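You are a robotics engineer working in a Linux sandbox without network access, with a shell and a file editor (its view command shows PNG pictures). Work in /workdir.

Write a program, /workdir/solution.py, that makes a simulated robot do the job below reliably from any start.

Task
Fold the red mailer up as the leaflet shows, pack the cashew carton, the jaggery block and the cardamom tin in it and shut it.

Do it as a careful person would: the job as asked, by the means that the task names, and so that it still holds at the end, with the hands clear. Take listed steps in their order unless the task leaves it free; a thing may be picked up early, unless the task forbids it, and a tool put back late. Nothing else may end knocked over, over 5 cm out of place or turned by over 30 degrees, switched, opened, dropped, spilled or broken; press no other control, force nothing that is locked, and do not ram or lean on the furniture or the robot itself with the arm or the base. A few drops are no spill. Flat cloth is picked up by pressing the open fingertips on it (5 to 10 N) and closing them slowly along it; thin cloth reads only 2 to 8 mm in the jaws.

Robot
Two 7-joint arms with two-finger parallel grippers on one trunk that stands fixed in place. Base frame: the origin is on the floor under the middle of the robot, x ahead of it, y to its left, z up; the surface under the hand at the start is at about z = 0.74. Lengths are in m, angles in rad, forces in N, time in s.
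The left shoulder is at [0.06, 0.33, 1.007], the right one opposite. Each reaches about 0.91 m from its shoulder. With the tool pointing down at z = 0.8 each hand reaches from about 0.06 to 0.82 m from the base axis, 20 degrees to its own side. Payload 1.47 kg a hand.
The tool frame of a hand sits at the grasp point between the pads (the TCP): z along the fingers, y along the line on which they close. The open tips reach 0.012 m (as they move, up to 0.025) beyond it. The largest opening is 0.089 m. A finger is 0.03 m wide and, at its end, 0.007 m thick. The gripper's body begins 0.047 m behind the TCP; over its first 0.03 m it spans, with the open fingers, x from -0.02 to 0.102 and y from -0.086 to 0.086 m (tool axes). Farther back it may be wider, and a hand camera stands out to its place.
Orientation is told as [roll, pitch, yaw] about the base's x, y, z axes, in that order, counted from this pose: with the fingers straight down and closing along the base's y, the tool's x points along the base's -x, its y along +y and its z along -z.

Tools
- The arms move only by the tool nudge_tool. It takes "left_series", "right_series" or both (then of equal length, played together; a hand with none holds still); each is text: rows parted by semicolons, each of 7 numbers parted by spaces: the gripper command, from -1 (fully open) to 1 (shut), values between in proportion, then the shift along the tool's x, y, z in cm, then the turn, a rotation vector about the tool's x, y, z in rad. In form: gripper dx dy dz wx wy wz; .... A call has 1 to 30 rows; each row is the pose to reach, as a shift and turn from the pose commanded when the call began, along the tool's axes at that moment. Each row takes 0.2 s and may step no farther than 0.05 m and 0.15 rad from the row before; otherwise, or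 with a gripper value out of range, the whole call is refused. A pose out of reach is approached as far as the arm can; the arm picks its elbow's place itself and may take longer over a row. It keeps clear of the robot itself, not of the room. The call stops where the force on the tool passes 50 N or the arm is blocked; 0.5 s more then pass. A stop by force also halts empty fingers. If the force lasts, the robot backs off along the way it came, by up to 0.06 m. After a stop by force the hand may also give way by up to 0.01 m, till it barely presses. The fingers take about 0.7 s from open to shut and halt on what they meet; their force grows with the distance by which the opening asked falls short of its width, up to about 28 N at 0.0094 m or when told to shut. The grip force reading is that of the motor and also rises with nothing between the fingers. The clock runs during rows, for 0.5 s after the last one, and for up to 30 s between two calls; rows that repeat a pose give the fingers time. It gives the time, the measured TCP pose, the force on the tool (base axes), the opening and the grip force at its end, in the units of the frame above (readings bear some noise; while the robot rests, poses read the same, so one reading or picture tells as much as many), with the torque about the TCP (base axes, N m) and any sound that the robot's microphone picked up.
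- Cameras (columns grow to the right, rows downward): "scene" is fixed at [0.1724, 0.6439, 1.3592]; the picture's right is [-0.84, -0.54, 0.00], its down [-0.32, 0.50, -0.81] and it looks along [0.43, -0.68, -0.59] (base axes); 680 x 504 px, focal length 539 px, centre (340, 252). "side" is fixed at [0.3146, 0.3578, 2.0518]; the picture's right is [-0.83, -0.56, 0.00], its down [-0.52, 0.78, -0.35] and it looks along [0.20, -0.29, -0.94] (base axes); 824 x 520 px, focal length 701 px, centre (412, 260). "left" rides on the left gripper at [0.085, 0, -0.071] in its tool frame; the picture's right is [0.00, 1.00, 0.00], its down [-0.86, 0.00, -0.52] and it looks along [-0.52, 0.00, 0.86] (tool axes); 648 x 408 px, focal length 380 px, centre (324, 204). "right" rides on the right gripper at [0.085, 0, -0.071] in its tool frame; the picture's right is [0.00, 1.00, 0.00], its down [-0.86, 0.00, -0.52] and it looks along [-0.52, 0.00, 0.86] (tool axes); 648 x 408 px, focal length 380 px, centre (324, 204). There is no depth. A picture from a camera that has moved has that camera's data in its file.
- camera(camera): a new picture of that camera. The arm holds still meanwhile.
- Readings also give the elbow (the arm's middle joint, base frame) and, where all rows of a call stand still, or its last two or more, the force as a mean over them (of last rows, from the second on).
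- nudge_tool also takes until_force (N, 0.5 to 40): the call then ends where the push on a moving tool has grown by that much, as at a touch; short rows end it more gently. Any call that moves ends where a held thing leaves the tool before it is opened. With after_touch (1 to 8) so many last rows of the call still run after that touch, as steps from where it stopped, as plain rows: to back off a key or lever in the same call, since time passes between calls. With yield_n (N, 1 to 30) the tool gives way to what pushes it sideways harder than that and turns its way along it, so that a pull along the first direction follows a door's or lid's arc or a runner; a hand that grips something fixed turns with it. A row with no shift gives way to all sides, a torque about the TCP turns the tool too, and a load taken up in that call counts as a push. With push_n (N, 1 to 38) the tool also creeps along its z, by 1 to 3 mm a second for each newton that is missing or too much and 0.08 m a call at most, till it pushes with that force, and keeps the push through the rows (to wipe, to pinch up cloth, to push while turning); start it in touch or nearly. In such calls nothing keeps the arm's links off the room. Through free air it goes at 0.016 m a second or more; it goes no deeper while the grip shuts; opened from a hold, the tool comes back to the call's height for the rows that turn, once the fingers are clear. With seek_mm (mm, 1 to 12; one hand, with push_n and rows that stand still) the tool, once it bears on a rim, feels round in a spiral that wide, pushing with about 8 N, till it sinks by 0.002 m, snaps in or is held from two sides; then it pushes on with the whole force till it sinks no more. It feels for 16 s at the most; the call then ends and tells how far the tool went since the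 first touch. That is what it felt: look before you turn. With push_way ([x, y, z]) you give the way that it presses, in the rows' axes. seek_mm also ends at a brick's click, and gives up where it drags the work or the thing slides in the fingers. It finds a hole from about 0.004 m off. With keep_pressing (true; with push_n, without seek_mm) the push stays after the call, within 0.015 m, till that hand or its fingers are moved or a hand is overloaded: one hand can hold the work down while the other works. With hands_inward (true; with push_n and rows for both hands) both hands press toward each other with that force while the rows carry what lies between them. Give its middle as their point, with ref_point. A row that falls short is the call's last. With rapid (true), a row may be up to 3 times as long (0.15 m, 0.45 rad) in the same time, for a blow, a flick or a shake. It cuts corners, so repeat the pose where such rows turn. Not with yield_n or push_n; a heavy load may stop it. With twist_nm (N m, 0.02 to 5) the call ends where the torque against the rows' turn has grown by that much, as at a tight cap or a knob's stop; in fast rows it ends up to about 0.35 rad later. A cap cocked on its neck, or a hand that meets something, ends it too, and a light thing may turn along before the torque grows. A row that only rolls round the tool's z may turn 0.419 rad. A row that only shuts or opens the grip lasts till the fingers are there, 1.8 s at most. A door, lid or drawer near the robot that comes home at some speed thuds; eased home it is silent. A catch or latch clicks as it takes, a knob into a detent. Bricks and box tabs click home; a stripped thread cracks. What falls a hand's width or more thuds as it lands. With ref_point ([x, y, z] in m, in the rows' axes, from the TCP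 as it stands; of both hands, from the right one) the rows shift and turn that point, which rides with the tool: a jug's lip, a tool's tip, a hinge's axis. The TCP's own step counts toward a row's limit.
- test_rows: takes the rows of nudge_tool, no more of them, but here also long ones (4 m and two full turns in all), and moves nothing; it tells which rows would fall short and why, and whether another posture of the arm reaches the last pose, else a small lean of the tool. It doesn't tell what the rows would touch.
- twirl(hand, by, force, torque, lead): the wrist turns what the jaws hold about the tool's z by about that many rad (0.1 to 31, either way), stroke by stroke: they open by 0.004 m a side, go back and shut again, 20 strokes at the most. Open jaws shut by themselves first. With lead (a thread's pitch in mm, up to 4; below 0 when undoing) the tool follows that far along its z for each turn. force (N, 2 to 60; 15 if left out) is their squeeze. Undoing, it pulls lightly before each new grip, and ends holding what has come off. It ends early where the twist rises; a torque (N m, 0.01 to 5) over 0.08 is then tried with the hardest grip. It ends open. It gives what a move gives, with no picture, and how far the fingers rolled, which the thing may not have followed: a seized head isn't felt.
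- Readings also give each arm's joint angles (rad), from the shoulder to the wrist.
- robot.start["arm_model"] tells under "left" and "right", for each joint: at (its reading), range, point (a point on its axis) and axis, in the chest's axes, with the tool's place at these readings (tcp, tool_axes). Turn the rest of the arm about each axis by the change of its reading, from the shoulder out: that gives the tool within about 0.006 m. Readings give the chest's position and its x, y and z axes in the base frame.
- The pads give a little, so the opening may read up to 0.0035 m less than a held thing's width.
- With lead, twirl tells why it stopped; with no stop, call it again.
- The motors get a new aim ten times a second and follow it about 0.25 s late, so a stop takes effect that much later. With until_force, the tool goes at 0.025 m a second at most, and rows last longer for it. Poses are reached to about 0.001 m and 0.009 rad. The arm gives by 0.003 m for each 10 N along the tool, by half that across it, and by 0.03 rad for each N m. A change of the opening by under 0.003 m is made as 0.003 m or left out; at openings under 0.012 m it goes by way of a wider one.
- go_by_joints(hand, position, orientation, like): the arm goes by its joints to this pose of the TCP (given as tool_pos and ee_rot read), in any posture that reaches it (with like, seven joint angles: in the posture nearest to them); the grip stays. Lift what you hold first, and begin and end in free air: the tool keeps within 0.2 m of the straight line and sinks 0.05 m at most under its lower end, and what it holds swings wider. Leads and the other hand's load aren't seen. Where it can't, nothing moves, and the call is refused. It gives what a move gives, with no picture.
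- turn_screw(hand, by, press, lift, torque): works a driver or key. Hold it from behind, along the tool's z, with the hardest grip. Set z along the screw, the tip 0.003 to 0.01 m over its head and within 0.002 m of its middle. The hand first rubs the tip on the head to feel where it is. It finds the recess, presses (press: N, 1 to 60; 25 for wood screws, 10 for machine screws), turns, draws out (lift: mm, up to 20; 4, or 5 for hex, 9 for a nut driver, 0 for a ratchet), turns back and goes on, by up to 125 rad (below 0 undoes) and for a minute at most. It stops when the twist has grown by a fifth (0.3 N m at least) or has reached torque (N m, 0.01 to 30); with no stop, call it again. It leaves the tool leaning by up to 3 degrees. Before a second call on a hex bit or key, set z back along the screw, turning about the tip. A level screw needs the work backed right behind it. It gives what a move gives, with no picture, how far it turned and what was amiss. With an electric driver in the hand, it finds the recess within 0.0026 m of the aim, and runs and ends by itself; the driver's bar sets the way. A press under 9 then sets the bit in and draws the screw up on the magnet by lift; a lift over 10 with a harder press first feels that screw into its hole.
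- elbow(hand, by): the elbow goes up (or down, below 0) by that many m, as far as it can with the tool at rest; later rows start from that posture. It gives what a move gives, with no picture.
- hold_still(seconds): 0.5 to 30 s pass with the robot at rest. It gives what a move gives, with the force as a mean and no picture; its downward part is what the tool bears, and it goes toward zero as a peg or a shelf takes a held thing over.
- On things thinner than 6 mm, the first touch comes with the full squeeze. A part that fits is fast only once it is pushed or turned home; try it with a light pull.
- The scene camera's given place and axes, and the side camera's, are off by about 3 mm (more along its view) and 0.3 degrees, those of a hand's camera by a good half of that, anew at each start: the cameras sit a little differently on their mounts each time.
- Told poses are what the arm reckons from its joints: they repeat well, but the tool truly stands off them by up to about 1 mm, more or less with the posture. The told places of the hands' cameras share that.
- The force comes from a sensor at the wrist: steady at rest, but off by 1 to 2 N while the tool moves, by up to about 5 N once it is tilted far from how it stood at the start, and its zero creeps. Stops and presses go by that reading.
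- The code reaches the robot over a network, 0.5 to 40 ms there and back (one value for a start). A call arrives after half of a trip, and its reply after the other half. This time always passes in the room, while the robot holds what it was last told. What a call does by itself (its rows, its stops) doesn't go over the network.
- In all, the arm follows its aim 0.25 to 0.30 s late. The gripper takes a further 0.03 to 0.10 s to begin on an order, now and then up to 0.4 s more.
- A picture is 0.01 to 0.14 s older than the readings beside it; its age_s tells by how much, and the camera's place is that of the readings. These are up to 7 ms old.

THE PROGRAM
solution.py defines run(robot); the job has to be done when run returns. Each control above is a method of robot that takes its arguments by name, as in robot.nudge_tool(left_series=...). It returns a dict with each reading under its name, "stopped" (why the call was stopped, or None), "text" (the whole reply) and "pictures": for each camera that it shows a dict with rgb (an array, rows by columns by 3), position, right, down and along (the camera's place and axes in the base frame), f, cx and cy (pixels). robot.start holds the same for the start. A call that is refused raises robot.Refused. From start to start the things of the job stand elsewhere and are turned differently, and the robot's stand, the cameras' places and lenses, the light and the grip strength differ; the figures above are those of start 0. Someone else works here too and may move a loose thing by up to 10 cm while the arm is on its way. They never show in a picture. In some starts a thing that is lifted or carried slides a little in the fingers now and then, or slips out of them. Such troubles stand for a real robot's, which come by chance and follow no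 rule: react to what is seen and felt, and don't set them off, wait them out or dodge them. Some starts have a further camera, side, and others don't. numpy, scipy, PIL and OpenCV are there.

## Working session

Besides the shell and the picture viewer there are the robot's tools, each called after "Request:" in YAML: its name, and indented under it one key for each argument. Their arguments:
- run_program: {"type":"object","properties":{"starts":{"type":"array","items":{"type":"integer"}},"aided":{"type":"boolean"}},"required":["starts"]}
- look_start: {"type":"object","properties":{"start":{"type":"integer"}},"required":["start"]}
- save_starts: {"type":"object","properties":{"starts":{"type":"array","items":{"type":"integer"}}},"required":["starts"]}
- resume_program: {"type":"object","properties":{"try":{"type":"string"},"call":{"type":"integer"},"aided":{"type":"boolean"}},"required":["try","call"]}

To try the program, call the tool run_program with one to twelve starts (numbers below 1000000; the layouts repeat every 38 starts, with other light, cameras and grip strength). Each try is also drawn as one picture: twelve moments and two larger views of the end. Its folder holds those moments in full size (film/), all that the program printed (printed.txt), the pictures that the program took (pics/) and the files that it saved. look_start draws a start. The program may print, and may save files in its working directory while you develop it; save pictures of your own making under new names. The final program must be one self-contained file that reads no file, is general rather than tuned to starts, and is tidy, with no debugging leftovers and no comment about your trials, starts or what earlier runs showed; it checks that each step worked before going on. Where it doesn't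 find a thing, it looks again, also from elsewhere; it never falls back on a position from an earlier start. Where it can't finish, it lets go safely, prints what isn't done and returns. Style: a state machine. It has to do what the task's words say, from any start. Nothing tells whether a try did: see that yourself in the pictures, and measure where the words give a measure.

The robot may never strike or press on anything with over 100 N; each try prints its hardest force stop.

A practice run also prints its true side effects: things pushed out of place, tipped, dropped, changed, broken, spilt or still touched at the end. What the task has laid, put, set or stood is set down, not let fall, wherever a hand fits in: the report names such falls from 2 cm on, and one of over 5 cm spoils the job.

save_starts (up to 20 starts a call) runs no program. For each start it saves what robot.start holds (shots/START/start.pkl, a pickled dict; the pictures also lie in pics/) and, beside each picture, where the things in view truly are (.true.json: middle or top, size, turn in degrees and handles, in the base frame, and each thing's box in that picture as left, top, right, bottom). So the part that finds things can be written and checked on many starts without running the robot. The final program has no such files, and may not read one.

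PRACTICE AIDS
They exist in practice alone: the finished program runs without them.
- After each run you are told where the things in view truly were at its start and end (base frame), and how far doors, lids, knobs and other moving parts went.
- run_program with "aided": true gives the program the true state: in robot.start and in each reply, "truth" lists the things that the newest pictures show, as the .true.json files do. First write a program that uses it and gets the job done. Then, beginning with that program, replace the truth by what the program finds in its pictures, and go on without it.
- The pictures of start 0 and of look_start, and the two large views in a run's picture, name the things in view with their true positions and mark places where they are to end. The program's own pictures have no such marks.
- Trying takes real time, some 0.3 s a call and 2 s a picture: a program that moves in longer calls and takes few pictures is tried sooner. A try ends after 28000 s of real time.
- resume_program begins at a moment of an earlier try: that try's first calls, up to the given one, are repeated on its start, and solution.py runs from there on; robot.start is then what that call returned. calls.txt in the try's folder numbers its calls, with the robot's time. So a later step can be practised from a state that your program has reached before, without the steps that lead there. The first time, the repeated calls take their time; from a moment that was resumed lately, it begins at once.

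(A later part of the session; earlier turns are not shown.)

```bash
cd /workdir && wc -l src/*.py dev/*.py solution.py && cat dev/mk.py && cat dev/lg.sh
```

```text
    67 src/a_base.py
    93 src/b1_model.py
   334 src/b2_eyes.py
   252 src/c_hand.py
   705 src/d_job.py
   107 dev/aid.py
    28 dev/cal.py
    27 dev/comp.py
    26 dev/e1.py
     4 dev/e10.py
     3 dev/e11.py
    22 dev/e2.py
    34 dev/e3.py
    20 dev/e4.py
    24 dev/e5.py
     9 dev/e6.py
    17 dev/e7.py
     6 dev/e8.py
     5 dev/e9.py
     6 dev/ed.py
    37 dev/fake.py
    19 dev/geo.py
    34 dev/ik.py
    20 dev/ik2.py
   120 dev/lib0.py
    12 dev/mk.py
    15 dev/mont.py
    48 dev/old_a.py
    67 dev/old_aid.py
   125 dev/old_c.py
    39 dev/rect.py
   215 dev/st.py
    15 dev/summ.py
    14 dev/top.py
    57 dev/vis.py
    19 dev/visg.py
    17 dev/x1.py
    14 dev/x2.py
  1561 solution.py
  4237 total
# usage: mk.py [final] [true] [stop=STATE] [from=runs/NNN/stateN.pkl]
import sys,os,re,glob
os.chdir('/workdir')
A=dict((a.split('=')+[1])[:2] for a in sys.argv[1:])
src=''.join(open(f).read() for f in sorted(glob.glob('src/*.py')))
out=src if 'final' not in A else ''.join(l for l in src.splitlines(True) if '#DEV' not in l)
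if 'final' not in A:
    kept=open(A['from'],'rb').read() if 'from' in A else None
    n0=int(re.findall(r'state(\d+)',A['from'])[0]) if kept else 0
    n0=int(A.get('n0',n0))
    out+=f"\nN0={n0}; TRUE={'true' in A}; STOP={A.get('stop')!r}; KEPT={kept!r}\nSOURCE={' '.join(re.findall('''return '[a-z_]+' '''.strip(),src))!r}\n"+open('dev/aid.py').read()+(open(A['exp']).read() if 'exp' in A else '')
open('solution.py','w').write(out); compile(out,'s','exec'); print(len(src.splitlines()),'lines')
#!/bin/bash
# lg.sh RUN START from to [width]
grep -v "^\[[0-9]*\] [0-9]*s find_" /workdir/runs/$1_start$2/log.txt | awk -v a=$3 -v b=$4 '{ if (match($0,/^\[[0-9]+\]/)) n=substr($0,2,RLENGTH-2)+0; if (n>=a && n<=b) print }' | sed -e "$([ -z "$Q" ] && echo 's/ q\[[^]]*\]//g' || echo 's/zzz//')" -e 's/ m\[0 0 0\]//' -e 's/out of reach, approached as far as the arm can/OOR/' -e 's/ (1 is at the shoulder)//' | cut -c1-${5:-260}
```

```bash
cd /workdir && cat src/a_base.py src/b1_model.py src/c_hand.py
```

```text
"""Fold the red mailer as its leaflet shows, pack the three goods in it and shut it.

Lengths are in mm, angles in degrees and forces in N. The bench frame has x to the robot's
right, y away from it and z up from the table. The mailer's frame sits in the middle of its
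base, with y toward the lid.
"""
import re
from collections import Counter, namedtuple

import cv2
import numpy as np
from numpy.linalg import norm
from scipy.linalg import block_diag
from scipy.ndimage import distance_transform_edt, map_coordinates
from scipy.optimize import minimize
from scipy.spatial import ConvexHull
from scipy.spatial.transform import Rotation

TABLE_Z = 740.0
BENCH = np.array([[0.0, -1, 0], [1, 0, 0], [0, 0, 1]])  # base axes -> bench axes
TOOL_DOWN = np.diag([-1.0, 1, -1])
UP = np.array([0.0, 0, 1])
SHOULDER = np.array([0.06, 0.33, 1.007])  # the left one, in the base frame
WRIST = 248.0  # how far behind the TCP the wrist lies
REACH = 700.0  # from shoulder to wrist
FULL_GAP = 89.0
PAD_WIDTH, PAD_THICKNESS = 30.0, 6.5
CARD = 2.7


class Failed(Exception):
    """A step did not have its effect."""


class Stopped(Failed):
    """A move ran into something."""


def check(condition, complaint):
    if not condition:
        raise Failed(complaint)


def vec(*values):
    return np.array(values, float)


def sin(degrees):
    return np.sin(np.radians(degrees))


def cos(degrees):
    return np.cos(np.radians(degrees))


def turned(x=0.0, y=0.0, z=0.0):
    """The matrix of a rotation vector in degrees."""
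    return cv2.Rodrigues(np.radians(vec(x, y, z)))[0]


def steps(start, end, most):
    """Evenly spaced values after start and up to end, at most `most` apart."""
    return np.linspace(start, end, int(np.max(np.abs(np.subtract(end, start))) / most * 0.999) + 2)[1:]


def to_bench(point):
    return BENCH @ (np.array(point) * 1000) - TABLE_Z * UP


# ---------------------------------------------------------------- the mailer

HALF_DEPTH = 59.0  # from the middle of the base to the front and back creases
WALL = 68.0  # from a wall's foot to its top
SIDE = 90.0  # the middle of a finished side wall
STRIP = 93.3  # the foot of an outer side wall
LID, LID_SIDE = 115.2, 82.2

Panel = namedtuple('Panel', 'parent hinge way outline')  # way: where it extends from its crease


def both_sides(half):
    return half + [(-x, y) for x, y in half[::-1]]


def both_ends(half):
    return half + [(x, -y) for x, y in half[::-1]]


def blank():
    """The panels of the flat mailer, parents first."""
    panels = {
        'base': Panel(None, (0, 59), (0, -1), both_sides([(93.3, -59), (93.3, 59)])),
        'front': Panel('base', (0, -59), (0, -1), both_sides([(90, -59), (90, -127), (12, -127), (3.5, -116.5)])),
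        'back': Panel('base', (0, 59), (0, 1), both_sides([(90, 59), (90, 127)])),
        'lid': Panel('back', (0, 127), (0, 1), both_sides([(82.2, 127), (82.2, 242.2)])),
        'tuck': Panel('lid', (0, 242.2), (0, 1), both_sides([(77.5, 242.2), (77.5, 284), (71.6, 298.1), (57.5, 304)]))}
    ear = [(90, 62.5), (145, 62.5), (145, 110), (120, 123), (90, 124)]
    for side, sign in (('right', 1), ('left', -1)):
        for name, parent, hinge, outline in (
                ('front ear', 'front', 90, [(x, -y) for x, y in ear]),
                ('back ear', 'back', 90, ear),
                ('wing', 'lid', 82.2, [(82.2, 129.5), (100, 135), (120, 149), (141, 177), (141, 213), (82.2, 234.5)]),
                ('wall', 'base', 93.3, both_ends([(93.3, 60.5), (161.3, 60.5)])),
                ('top', f'{side} wall', 161.3, both_ends([(161.3, 57), (168.1, 57)])),
                ('inner', f'{side} top', 168.1, both_ends([(168.1, 56), (235, 54)]))):
            panels[f'{side} {name}'] = Panel(parent, (sign * hinge, 0), (sign, 0), [(sign * x, y) for x, y in outline])
    return panels


PANELS = blank()


def along_outline(corners, spacing):
    corners = np.array(corners, float)
    return np.vstack([steps(a, b, spacing) for a, b in zip(corners, np.roll(corners, -1, 0))])


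def placed(points, place):
    """Points of a thing's own plan, on the bench, when it stands at place (x, y, yaw)."""
    return np.array(points) @ turned(z=place[2])[:2, :2].T + place[:2]


class Mailer:
    """Where the mailer is believed to stand and how far its creases are folded."""

    def __init__(self):
        self.place = vec(0, 0, 0)
        self.folds = dict.fromkeys(PANELS, 0.0)

    @property
    def origin(self):
        return vec(*self.place[:2], 0)

    @property
    def yaw(self):
        return self.place[2]


def on_lid(tilt, along, inward=0.0):
    """The y and z of a point of the lid when it has come down by `tilt` from upright."""
    return (HALF_DEPTH - along * sin(tilt) - inward * cos(tilt),
            WALL + CARD / 2 + along * cos(tilt) - inward * sin(tilt))


def on_tuck(tilt, fold, along, outward=0.0):
    """The same for a point of the tuck flap."""
    y, z = on_lid(tilt, LID)
    return (y - along * sin(tilt + fold) + outward * cos(tilt + fold),
            z + along * cos(tilt + fold) + outward * sin(tilt + fold))


# ---------------------------------------------------------------- the goods

# spot: where it is set down in the mailer; slide: how far it is then slid to the back; lean: of the hand there
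Good = namedtuple('Good', 'size symmetry spot slide lean')
GOODS = {'cashew carton': Good((75, 48, 21), 180, (-33, 2), 10, 13),
         'jaggery block': Good((48, 48, 21), 90, (33, 20), 11, 22),
         'cardamom tin': Good((47, 47, 20), 15, (33, -24), 10, 12)}
JAGGERY_LABEL = (39.5, 27.5)
BOARD = (120, 290, 8)


# ---------------------------------------------------------------- the hands

def overhang(gap):
    """How far the fingertips reach beyond the TCP."""
    return np.interp(gap, [0, 22, 33, 45, 56, 67, 78, 89], [24.5, 24.9, 24.4, 23.5, 21.8, 19.4, 16.3, 12.3])


def pose(x=0.0, y=0.0, z=0.0, roll=0.0, out=0.0, away=0.0, gap=0.0):
    """A hand's pose: the middle of its fingertips, its roll, its lean and its opening.

    At roll 0 the camera is on the robot's side, at 90 toward the other hand, at 180 on
    the far side and at 270 on the outside. The wrist leans by `out` and `away`.
    """
    return vec(x, y, z, roll, out, away, gap)


def station(roll, gap=0.0):
    """Beside the mailer, where a hand can turn freely."""
    return pose(225, -40, 150, roll, gap=gap)


def opened(p, gap):
    return pose(*p[:6], gap)


def attitude(p):
    """The directions of a right hand's camera, closing line and fingers, as columns."""
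    return turned(-p[5], p[4]) @ turned(z=-90 - p[3]) @ np.diag([1, -1, -1])


def drawn_back(p, distance):
    return p + pose(*-distance * attitude(p)[:, 2])


def dip(p):
    """How far the lowest corner of the fingertips lies under their middle."""
    return np.abs(attitude(p)[2, :2]) @ vec(PAD_WIDTH / 2, p[6] / 2 + PAD_THICKNESS)


class Hand:
    """One arm, moved in the mailer's frame, mirrored so that +x is always its own side."""

    def __init__(self, robot, name, mailer, readings):
        self.robot, self.name, self.mailer, self.readings = robot, name, mailer, readings
        self.sign = 1 if name == 'right' else -1
        self.shoulder = to_bench(SHOULDER * vec(1, -self.sign, 1))
        self.settle()
        self.gap = self.opening()
        self.pressing = self.pinching = self.loaded = False
        self.clicks = 0

    def measured(self):
        axes = Rotation.from_euler('xyz', self.readings[self.name + '_ee_rot']).as_matrix()
        return to_bench(self.readings[self.name + '_tool_pos']), BENCH @ axes @ TOOL_DOWN

    def opening(self):
        return 1000 * self.readings[self.name + '_gripper_width']

    def frame(self):
        return turned(z=self.mailer.yaw) @ np.diag([self.sign, 1, 1])

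    def local(self, point):
        return self.frame().T @ (point - self.mailer.origin)

    def force(self):
        return self.frame().T @ BENCH @ self.readings[self.name + '_wrist_force']

    def to_tool(self, p):
        axes = self.frame() @ attitude(p) @ np.diag([1, self.sign, 1])
        return self.mailer.origin + self.frame() @ p[:3] - axes[:, 2] * overhang(p[6]), axes

    def to_pose(self, tcp, axes, gap):
        camera, _, down = (self.frame().T @ axes).T
        lean = np.arctan2(np.hypot(*down[:2]), -down[2])
        out, away = np.degrees(-down[:2] / np.sinc(lean / np.pi))
        camera = turned(away, -out) @ camera
        least = self.sign * self.mailer.yaw - 45
        roll = (-90 - np.degrees(np.arctan2(camera[1], camera[0])) - least) % 360 + least
        return pose(*self.local(tcp + axes[:, 2] * overhang(gap)), roll, out, away, gap)

    def aim(self):
        """The pose last commanded."""
        return self.to_pose(self.tcp, self.axes, self.gap)

    def here(self):
        """The pose last measured."""
        return self.to_pose(*self.measured(), self.gap)

    def settle(self):
        """Count further moves from the measured pose; for a hand that bears no load."""
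        self.tcp, self.axes = self.measured()

    def reaches(self, p):
        tcp, axes = self.to_tool(p)
        return norm(tcp - WRIST * axes[:, 2] - self.shoulder) < REACH

    def leaned(self, p, way=None):
        """The pose p, leaning toward the shoulder, or that way, as much as the arm needs to reach it."""
        way = (self.local(self.shoulder) - p[:3])[:2] if way is None else way
        choices = [p + pose(out=way[0], away=way[1]) * lean / norm(way) for lean in range(31)]
        return next(filter(self.reaches, choices), choices[-1])

    def on_bench(self, x, y, z, roll=0.0, gap=0.0):
        """An upright pose given in the (mirrored) bench frame."""
        return pose(*self.local(vec(self.sign * x, y, z)), roll + self.sign * self.mailer.yaw, gap=gap)

    def rows(self, poses, step):
        rows, last = [], self.aim()
        for p in poses:
            change = p - last
            turn = np.degrees(Rotation.from_matrix(attitude(last).T @ attitude(last + change / 10)).magnitude()) * 10
            turn = max(turn, norm(change[3:6]))
            count = int(max(norm(change[:3]) / step, turn / 7.8, abs(change[6]) / 30) * 0.999) + 1
            rows += [last + change * (i + 1) / count for i in range(count)]
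            last = p
        return rows

    def series(self, rows):
        lines = []
        for row in rows:
            tcp, axes = self.to_tool(row)
            turn = Rotation.from_matrix(self.axes.T @ axes).as_rotvec()
            grip = np.clip(1 - 2 * row[6] / FULL_GAP, -1, 1)
            lines.append(' '.join(f'{v:.4f}' for v in (grip, *self.axes.T @ (tcp - self.tcp) / 10, *turn)))
        return '; '.join(lines)

    def move(self, *poses, **options):
        return drive({self: poses}, **options)

    def shift(self, x=0.0, y=0.0, z=0.0, **options):
        return self.move(self.aim() + pose(x, y, z), **options)

    def push(self, force, *poses):
        """Go through the poses while pushing with this force, and keep pushing afterwards."""
        way = self.axes.T @ self.frame() @ force
        self.move(*poses, push_n=float(norm(way)), push_way=(way / norm(way)).tolist(), keep_pressing=True)
        self.tcp = self.measured()[0] - self.frame() @ self.give(self.force())
        self.pressing = True

    def give(self, force):
        """How far the command has to lead the tool for it to push with this force."""
        radial = self.frame().T @ (self.tcp - self.shoulder) * vec(1, 1, 0)
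        radial /= norm(radial)
        return vec(0.64, 0.64, 0.5) * force + 0.27 * (radial * force[2] + UP * (radial @ force))

    def touch(self, depth, force=2.5):
        """Feel downward; tells whether something was met."""
        return self.shift(z=-depth, step=2.5, until_force=force)

    def wait(self, seconds):
        self.readings.update(self.robot.hold_still(seconds=seconds))

    def hold_down(self, p, force):
        """Press on the card that lies flat under p, and keep pressing."""
        self.move(pose(*p[:2], dip(p) + CARD + 4, *p[3:]), step=15)
        check(self.touch(12, 3) and self.here()[2] < dip(p) + CARD + 4, 'the hand does not rest on flat card')
        start, lead = self.aim(), pose(*self.give(-force * UP)[:2])
        self.push(-force * UP, *[start + lead * min(1, i / 6) for i in range(1, 9)])

    def let_up(self):
        self.move(self.here(), self.here() + pose(z=16), step=10)

    def pinch(self, p):
        """Take an upright wall between the fingers from above."""
        self.move(opened(p, 40), p, p, p, step=15)
        self.pinching = True

    def release(self, distance=70):
        """Open a little and draw back along the fingers."""
        p = opened(self.aim(), min(self.opening() + 20, FULL_GAP))
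        self.pinching = self.loaded = False
        self.move(p, p, drawn_back(p, distance), step=25)

    def carry(self, places):
        """Slide the mailer, which this hand pinches, through the places (x, y and yaw on the bench)."""
        grip, start, tools = self.aim(), self.mailer.place.copy(), []
        for place in places:
            self.mailer.place = place
            tools.append(self.to_tool(grip))
        self.mailer.place = start
        self.move(*[self.to_pose(*tool, 0) for tool in tools], step=15)
        self.mailer.place = places[-1]

    def rearrange(self, p):
        """Go to p by the joints, into the posture with the elbow up."""
        tcp, axes = self.to_tool(p)
        offset = tcp - self.shoulder
        bearing, far = np.arctan2(-self.sign * offset[0], offset[1]), (norm(offset[:2]) - 420) / 250
        twist = np.radians(p[3] - self.sign * self.mailer.yaw - 180) + bearing
        like = [bearing, 0.7 * far, 0, 2.1 - far, 0, 1.2, twist]
        self.readings.update(self.robot.go_by_joints(
            hand=self.name, position=(BENCH.T @ (tcp + TABLE_Z * UP) / 1000).tolist(),
            orientation=Rotation.from_matrix(BENCH.T @ axes @ TOOL_DOWN).as_euler('xyz').tolist(),
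            like=np.clip(like, -3, 3).tolist()))
        self.settle()

    def home(self):
        return self.on_bench(290, 380, 270, 180, self.gap)

    def untwist(self):
        """From above the work: leave a posture with the elbow down or the wrist turned over."""
        joints = self.readings[self.name + '_joint angles']
        if abs(joints[2]) > 1.4 or abs(joints[4]) > 2.3 or joints[5] < 0:
            self.rearrange(self.home())

    def park(self, roll, gap=0.0):
        """Go beside the mailer and turn to this roll there."""
        self.move(pose(*station(roll)[:3], *self.aim()[3:]))
        self.untwist()
        self.move(station(roll, gap))


def drive(paths, step=40.0, **options):
    """Lead each hand through its poses, all at once. Tells whether a touch (until_force) ended it."""
    rows = {hand: hand.rows(poses, step) for hand, poses in paths.items()}
    total = max(map(len, rows.values()))
    rows = {hand: path + path[-1:] * (total - len(path)) for hand, path in rows.items()}
    first, begin = next(iter(paths)), 0
    while begin < total:
        end = min(total, begin + 30)
        while any(norm((row - path[begin])[3:6]) > 140 for path in rows.values() for row in path[begin:end]):
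            end -= 1
        reply = first.robot.nudge_tool(
            **{hand.name + '_series': hand.series(path[begin:end]) for hand, path in rows.items()}, **options)
        first.readings.update(reply)
        stop = re.search(r'stopped in row (\d+).*', reply['text'])
        if stop:
            end = begin + int(stop[1])
        for hand, path in rows.items():
            (hand.tcp, hand.axes), hand.gap = hand.to_tool(path[end - 1]), path[end - 1][6]
            hand.clicks += ''.join(re.findall(r'heard:.*', reply['text'])).count('click')
            hand.pressing = False
            if reply['stopped']:
                hand.settle()
            elif hand.name + ' hand out of reach' in reply['text'] and 'push_n' not in options:
                short = norm(hand.here() - hand.aim())
                hand.settle()
                check(short < 10, f'the {hand.name} hand cannot get there')
        if reply['stopped']:
            if 'as much as was asked' in reply['text']:
                return True
            if 'left the tool' not in reply['text']:
                raise Stopped(reply['stopped'])
            check(not first.loaded, 'what the hand held slipped out')
            end = max(end - 1, begin + 1)
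        begin = end
    for hand in paths:
        if not options and not hand.pinching and norm(hand.force()) < 1.2 and norm(hand.here() - hand.aim()) > 2:
            hand.settle()
    return False
```

```bash
cd /workdir && cat src/b2_eyes.py
```

```text
# ---------------------------------------------------------------- pictures

CAMERAS = {'left': 1.8, 'right': 1.8, 'scene': 4.0, 'side': 4.0}  # how many mm each may be off on its mount
BEARINGS = 16


def unit(vectors):
    return vectors / norm(vectors, axis=-1, keepdims=True)


def dots(a, b):
    return np.einsum('...i,...i', a, b)


def bearing(ways):
    return np.arctan2(ways[..., 1], ways[..., 0]) / (2 * np.pi) * BEARINGS


class View:
    """A picture, balanced so that the table is grey, and its camera's place over the bench."""

    def __init__(self, camera, picture):
        self.camera, self.focal = camera, picture['f']
        self.centre = vec(picture['cx'], picture['cy']) - 0.5
        axes = BENCH @ np.transpose([picture[key] for key in ('right', 'down', 'along')])
        self.told = self.eye, self.axes = to_bench(picture['position']), Rotation.from_matrix(axes).as_matrix()
        rgb = cv2.GaussianBlur(np.asarray(picture['rgb'], np.float32), (0, 0), 0.9)
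        grey = np.median(rgb[(rgb.min(2) > 0.7 * rgb.max(2) + 4) & (rgb.max(2) < 235)], axis=0)
        self.rgb = rgb * np.nan_to_num(grey.mean() / grey, nan=1)

    def mount(self, error):
        eye, axes = self.told
        self.eye, self.axes = eye + axes @ error[:3], axes @ turned(*error[3:])

    def pixels(self, points):
        ahead = (points - self.eye) @ self.axes
        return self.centre + self.focal * ahead[..., :2] / np.maximum(ahead[..., 2:], 1)

    def rays(self, pixels):
        return unit(np.column_stack([pixels - self.centre, np.full(len(pixels), self.focal)])) @ self.axes.T

    def tint(self, weights):
        """A mix of the colours as a share of the brightness."""
        return self.rgb @ np.float32(weights) / (self.rgb.sum(2) + 25)


def read(image, pixels, outside=0):
    """The values of an image at these pixels."""
    column, row = np.moveaxis(np.rint(pixels).astype(int), -1, 0)
    within = (column >= 0) & (column < image.shape[1]) & (row >= 0) & (row < image.shape[0])
    return np.where(within, image[row * within, column * within], outside)


class RedEdges:
    """Where red ends in a view; for each pixel and bearing, the nearest such edge that faces that way."""

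    def __init__(self, view):
        def across(image, distance):
            return map_coordinates(image, (pixels + distance * ways).T[::-1], order=1, mode='nearest')

        strength, share = view.rgb @ np.float32([1, -2, 1]), view.tint([1, -2, 1])
        slope = np.dstack([cv2.Sobel(strength, -1, 1, 0), cv2.Sobel(strength, -1, 0, 1)]) / 8
        steepness = norm(slope, axis=2)
        rows, columns = np.nonzero(steepness > 1.5)
        pixels, ways = np.column_stack([columns, rows]), -unit(slope[rows, columns])
        before, at, after = (across(steepness, distance) for distance in (-1, 0, 1))
        inside, outside = across(share, -2), np.minimum(across(share, 1.7), across(share, 3))
        keep = (at > before) & (at >= after) & (inside > 0.14) & (outside < 0.7 * inside - 0.02)
        before, at, after, ways = before[keep], at[keep], after[keep], ways[keep]
        self.view, self.red = view, share > 0.17
        self.pixels = np.vstack([pixels[keep] + ways * ((after - before) / (4 * at - 2 * before - 2 * after))[:, None], (1e7, 1e7)])
        self.nearest = np.full((BEARINGS, *share.shape), -1, np.int32)
        for sector, nearest in enumerate(self.nearest):
            members = np.flatnonzero(cos((bearing(ways) - sector) * 360 / BEARINGS) > cos(28))
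            if len(members):
                nearest[rows[keep][members], columns[keep][members]] = members
                nearest[:] = nearest[tuple(distance_transform_edt(nearest < 0, return_distances=False, return_indices=True))]

    def match(self, points, ways):
        """For outline points that face these ways: the nearest edges, how many pixels off they are, and if red lies there."""
        pixels = self.view.pixels(points)
        sectors = np.rint(bearing(ways @ self.view.axes)).astype(int) % BEARINGS
        cells = read(np.arange(self.red.size).reshape(self.red.shape), pixels, -1)
        edges = self.pixels[np.where(cells < 0, -1, self.nearest.reshape(BEARINGS, -1)[sectors, cells])]
        return edges, norm(edges - pixels, axis=-1), self.red.ravel()[cells] & (cells >= 0)

    def agreement(self, points, ways, slack):
        """How much of an outline lies within `slack` mm of an edge, less what runs through plain red."""
        _, off, red = self.match(points, ways)
        scale = self.view.focal / norm(points - self.view.eye, axis=-1)
        close = np.maximum(1 - (off / (1 + slack * scale)) ** 2, 0)
        return ((close - 0.6 * (red & (close == 0))) * np.minimum(scale, 1)).sum(-1)


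# ---------------------------------------------------------------- finding the mailer

def outline_samples():
    """Points round every panel of the flat mailer: their panels, places, outward ways and whether the card is cut there."""
    samples = []
    for index, panel in enumerate(PANELS.values()):
        corners = np.array(panel.outline, np.float32)
        winding = np.sign(cv2.contourArea(corners, True))
        for a, b in zip(corners, np.roll(corners, -1, 0)):
            way, count = winding * unit(vec(b[1] - a[1], a[0] - b[0], 0)), int(norm(b - a) / 7) + 1
            samples += [(index, vec(*a + (b - a) * (i + 0.5) / count, 0), way) for i in range(count)]
    owners, points, ways = map(np.array, zip(*samples))
    beyond = points + ways + UP
    return owners, points, ways, (beyond @ BOUNDS).max(2).min(0) > -0.2


BOUNDS = np.array([np.resize(ConvexHull(panel.outline).equations, (8, 3)).T for panel in PANELS.values()])
OWNERS, OUTLINE, OUTWARD, CUT = outline_samples()


class Shape:
    """The mailer in space, for its place (x, y, yaw) followed by all its folds."""

    def __init__(self, values):
        frames = {None: (turned(z=values[2]), vec(*values[:2], CARD / 2))}
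        self.twists = [vec(1, 0, 0, 0, 0, 0), vec(0, 1, 0, 0, 0, 0), twist(frames[None][1], UP)]
        moved_by = {None: np.arange(len(values)) < 3}
        for index, (name, panel) in enumerate(PANELS.items(), 3):
            axes, origin = frames[panel.parent]
            hinge, axis = vec(*panel.hinge, 0), vec(panel.way[1], -panel.way[0], 0)
            folded = axes @ turned(*axis * values[index])
            frames[name] = folded, origin + (axes - folded) @ hinge
            self.twists.append(twist(origin + axes @ hinge, axes @ axis))
            moved_by[name] = moved_by[panel.parent] | (np.arange(len(values)) == index)
        self.axes, self.origins = (np.array([frames[name][part] for name in PANELS]) for part in (0, 1))
        self.moved_by = np.array([moved_by[name] for name in PANELS])

    def crossings(self, eye, points, margin):
        """For each panel and point: at what share of the way from the eye the panel lies, or infinity."""
        starts, rays = (eye - self.origins)[:, None] @ self.axes, (points - eye) @ self.axes
        shares = -starts[..., 2] / (rays[..., 2] + 1e-9)
        met = ((starts + shares[..., None] * rays + UP) @ BOUNDS).max(2) < margin
        return np.where(met & (shares > 0), shares, np.inf)

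    def outline(self, view):
        """Where red should end in a view: the points, their outward ways square to the sight line, and their panels."""
        axes = self.axes[OWNERS]
        points, outward = dots(axes, OUTLINE[:, None]) + self.origins[OWNERS], dots(axes, OUTWARD[:, None])
        sight = unit(view.eye - points)
        face = axes[..., 2] * np.sign(dots(axes[..., 2], sight))[:, None]
        points += face * CARD / 2
        frontal, edge_on = dots(face, sight), dots(outward, sight)
        ways = unit(outward * frontal[:, None] - face * edge_on[:, None])
        covers = self.crossings(view.eye, points - 2 * outward, 1.5) < 1
        striped = CUT & (edge_on * CARD * view.focal > 1.6 * norm(view.eye - points, axis=1))
        clear = np.isinf(self.crossings(view.eye, points + 3 * ways, 1)).all(0)
        seen = ~covers.any(0) & (striped | clear) & (CUT | (edge_on < 0)) & (frontal > 0.08)
        points += ways * np.where(striped, -0.4, 0.4)[:, None]
        return points[seen], ways[seen], OWNERS[seen]


def twist(point, axis):
    """The motion of space for one degree about an axis through a point."""
    return np.radians(np.r_[np.cross(point, axis), axis])


# ---------------------------------------------------------------- finding the goods

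def rounded_block(size, radius):
    """Points on a block with rounded upright edges, about its middle."""
    angles = np.arange(7.5, 360, 15)
    ring = np.column_stack([cos(angles), sin(angles)])
    plan = np.sign(ring) * (vec(*size[:2]) / 2 - radius) + radius * ring
    return np.array([(*point, z) for point in plan for z in (-size[2] / 2, size[2] / 2)])


def patches(view, name):
    """How one of the goods shows: bodies, each with an image in which it is brighter than one of some levels."""
    size = GOODS[name].size
    if name == 'cashew carton':
        return [(rounded_block(size, 0), view.tint([-1, 0, 1]), (0.05, 0.1, 0.15))]
    if name == 'cardamom tin':
        return [(rounded_block(size, size[0] / 2), view.tint([-1, 2, -1]), (0.025, 0.05, 0.08))]
    label = rounded_block((*JAGGERY_LABEL, 0), 0) + UP * size[2] / 2
    reddish, yellowish = view.tint([1, -1, 0]), view.tint([0, 1, -1])
    return [(label, -reddish, (-0.12, -0.09, -0.06)),
            (label, np.minimum(-reddish, 3 * yellowish - 0.15), (-0.1, -0.07)),
            (rounded_block(size, 5), np.minimum(reddish, 2 * yellowish), (0.06, 0.12, 0.17))]


def fit_body(view, body, contour, height):
    """How well a body, lying on the table or the board, can cover this contour, and its place (x, y, z, yaw) then."""
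    def misfit(values):
        shadow = cv2.convexHull(np.float32(view.pixels(body @ turned(z=values[2]).T + (*values[:2], z))))
        shared = cv2.intersectConvexConvex(hull, shadow)[0]
        return -min(shared, area) / (cv2.contourArea(hull) + cv2.contourArea(shadow) - shared)

    hull = cv2.convexHull(np.float32(contour + [(0.5, 0), (0, 0.5), (-0.5, 0), (0, -0.5)]).reshape(-1, 2))
    area = cv2.contourArea(contour) + cv2.arcLength(contour, True) / 2
    rays = view.rays(hull[:, 0])
    plan = view.eye + rays * (height / 2 + body[:, 2].mean() + 4 - view.eye[2]) / np.minimum(rays[:, 2:], -0.1)
    (x, y), sides, yaw = cv2.minAreaRect(np.float32(plan[:, :2]))
    if not (0.7 < np.prod(sides) / np.prod(np.ptp(body, axis=0)[:2]) < 3.5 and abs(x) < 600 and 250 < y < 950):
        return 0, None
    around = view.pixels(rounded_block((84, 84, 0), 42) + (x, y, 4))
    red, green, blue = (read(view.rgb[..., channel], around) for channel in range(3))
    wooden = (red > 1.08 * green) & (green > 1.08 * blue) & (red < 1.7 * green)
    z = height / 2 + (BOARD[2] if wooden.mean() > 0.5 else CARD / 2)
    start = min((vec(x, y, yaw + turn) for turn in range(0, 180, 15)), key=misfit)
    best = minimize(misfit, start, method='Nelder-Mead',
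                    options={'initial_simplex': start + 4 * np.eye(4, 3), 'xatol': 0.1, 'fatol': 1e-3})
    return -best.fun, vec(*best.x[:2], z, best.x[2])


def sightings(view, name):
    """Everything in a view that may be this one of the goods: how well it matches, and its place."""
    for body, image, levels in patches(view, name):
        for level in levels:
            for contour in cv2.findContours(np.uint8(image > level), cv2.RETR_LIST, cv2.CHAIN_APPROX_SIMPLE)[0]:
                if cv2.contourArea(contour, True) < -50:
                    overlap, place = fit_body(view, body, contour, GOODS[name].size[2])
                    if overlap > 0.8:
                        yield overlap - norm(place[:3] - view.eye) / 8000, place


class Eyes:
    """Finds the mailer and the goods, and learns on the way how the cameras sit on their mounts."""

    def __init__(self, robot, mailer):
        self.robot, self.mailer = robot, mailer
        self.mounts = np.zeros((len(CAMERAS), 6))
        self.certainty = np.diag(np.outer(list(CAMERAS.values()), [1, 1, 1.4, 0.1, 0.1, 0.1]).ravel() ** -2)

    def views(self, cameras=CAMERAS):
        views = [View(camera, self.robot.camera(camera=camera)['pictures'][camera])
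                 for camera in cameras if camera != 'side' or camera in self.robot.start['pictures']]
        return self.mounted(views, self.mounts)

    @staticmethod
    def mounted(views, mounts):
        for view in views:
            view.mount(mounts[list(CAMERAS).index(view.camera)])
        return views

    def agreement(self, edges, values, slack):
        shape = Shape(values)
        return sum(seen.agreement(*shape.outline(seen.view)[:2], slack) for seen in edges)

    def search(self, edges, values, reach, turn):
        """The best few places for the mailer's shape within this reach and turn."""
        shape, pace = Shape(values), 10
        outlines = [[part[::2] for part in shape.outline(seen.view)[:2]] for seen in edges]
        origin, grid = vec(*values[:2], 0), np.arange(-reach, reach + 1, pace)
        shifts = np.stack(np.meshgrid(grid, grid, 0), -1).reshape(-1, 1, 3)
        places, scores = [], []
        for yaw in range(-turn, turn + 1, 5):
            axes = turned(z=yaw).T
            scores += [sum(seen.agreement((points - origin) @ axes + origin + shifts, ways @ axes, 1.3 * pace)
                           for seen, (points, ways) in zip(edges, outlines))]
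            places += [values[:3] + shifts[:, 0] + yaw * UP]
        places, scores = np.vstack(places), np.hstack(scores)
        for _ in range(3):
            place = places[scores.argmax()]
            scores[norm((places - place) * (1, 1, 2), axis=1) < 25] = -np.inf
            yield np.r_[place, values[3:]]

    def refine(self, edges, values, expected, spreads, slacks):
        """Fit the values and the cameras' mounts to the edges. Also returns what is then certain of the mounts."""
        count, values, mounts = len(values), values.copy(), self.mounts.copy()
        prior = block_diag(np.diag(spreads ** -2), self.certainty)
        for slack in slacks:
            shape = Shape(values)
            matrix, pull = prior.copy(), prior @ np.r_[expected - values, (self.mounts - mounts).ravel()]
            for seen, view in zip(edges, self.mounted([seen.view for seen in edges], mounts)):
                points, ways, owners = shape.outline(view)
                found, off, _ = seen.match(points, ways)
                distance = norm(points - view.eye, axis=1)
                weights = np.maximum(1 - (off / (1.5 + slack * view.focal / distance)) ** 2, 0) ** 2
                weights /= 2.5 + 4 * (distance / view.focal) ** 2
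                lines = np.hstack([ways, np.cross(points, ways)])
                rates = np.zeros((len(points), len(pull)))
                rates[:, :count] = lines @ np.transpose(shape.twists) * shape.moved_by[owners]
                first = count + 6 * list(CAMERAS).index(view.camera)
                rates[:, first:first + 3] = -ways @ view.axes
                rates[:, first + 3:first + 6] = -lines @ np.transpose([twist(view.eye, axis) for axis in view.axes.T])
                matrix += rates.T * weights @ rates
                pull += rates.T * weights @ (distance * dots(view.rays(found), ways))
            change = np.linalg.solve(matrix, pull)
            values += change[:count]
            mounts += change[count:].reshape(-1, 6)
        self.mounted([seen.view for seen in edges], self.mounts)
        return values, mounts, np.linalg.inv(np.linalg.inv(matrix)[count:, count:])

    def scan(self, edges, values, index, likely, slack):
        """The values with one fold set to the angle that suits the edges best."""
        trials = np.tile(values, (33, 1))
        trials[1:, index] = np.linspace(-8, 116, 32)
        return max(trials, key=lambda trial: self.agreement(edges, trial, slack) - np.sqrt(abs(trial[index] - likely)))

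    def find_mailer(self, folds, views=None, reach=120, turn=30):
        """Measure the mailer near where it was. `folds` are those that have changed, with their likely angles."""
        edges = [RedEdges(view) for view in views or self.views()]
        loose = {name: index for index, name in enumerate(PANELS, 3) if name in ('front', 'back', 'lid', *folds)}
        expected = np.r_[self.mailer.place, list({**self.mailer.folds, **folds}.values())]
        rigid = np.r_[500, 500, 500, np.full(len(PANELS), 0.7)]
        spreads = np.r_[rigid[:3], [15 if name in folds else 6 if name in loose else 0.7 for name in PANELS]]
        fits = [self.refine(edges, start, expected, rigid, (12, 9, 6, 4))[0]
                for start in (expected, *self.search(edges, expected, reach, turn))]
        values = max(fits + [expected], key=lambda fit: self.agreement(edges, fit, 5))
        for slack in (6, 3):
            for index in loose.values():
                values = self.scan(edges, values, index, expected[index], slack)
            values, mounts, certainty = self.refine(edges, values, expected, spreads, (slack, slack, 3, 2, 1.5))
        self.score = self.agreement(edges, values, 3) #DEV
        self.edges = edges #DEV
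        check(self.agreement(edges, values, 3) > 45, 'the mailer is not to be seen')
        self.mounts, self.certainty = mounts, certainty
        self.mailer.place = values[:3]
        self.mailer.folds.update({name: values[index] for name, index in loose.items()})

    def find_good(self, name, near, views):
        """The place (x, y, z, yaw) of one of the goods, or None."""
        found = [sighting for view in views for sighting in sightings(view, name)]
        return max(found, key=lambda sighting: sighting[0] - norm((sighting[1] - near)[:2]) / 3000, default=(0, None))[1]

    def find_everything(self):
        """Find the flat mailer anywhere within reach. Returns the places of the goods and the corners of their board."""
        views = self.views()
        self.mailer.place = vec(-50, 520, 0)
        self.find_mailer({}, views, 300, 180)
        self.mailer.place[2] = (self.mailer.yaw + 180) % 360 - 180
        goods = {name: self.find_good(name, vec(0, 550, 0, 0), self.mounted(views, self.mounts)) for name in GOODS}
        check(all(place is not None for place in goods.values()), 'not all the goods are to be seen')
        row = np.array(list(goods.values()))[:, :2]
        check(norm(row - row.mean(0), axis=1).max() < BOARD[1] / 2, 'the goods seen are not on one board')
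        across = np.linalg.svd(row - row.mean(0))[2][1]
        corners = np.array([(-1, -1), (1, -1), (1, 1), (-1, 1)]) * BOARD[:2] / 2
        return goods, np.float32(placed(corners, vec(*row.mean(0), np.degrees(np.arctan2(across[1], across[0])))))
```

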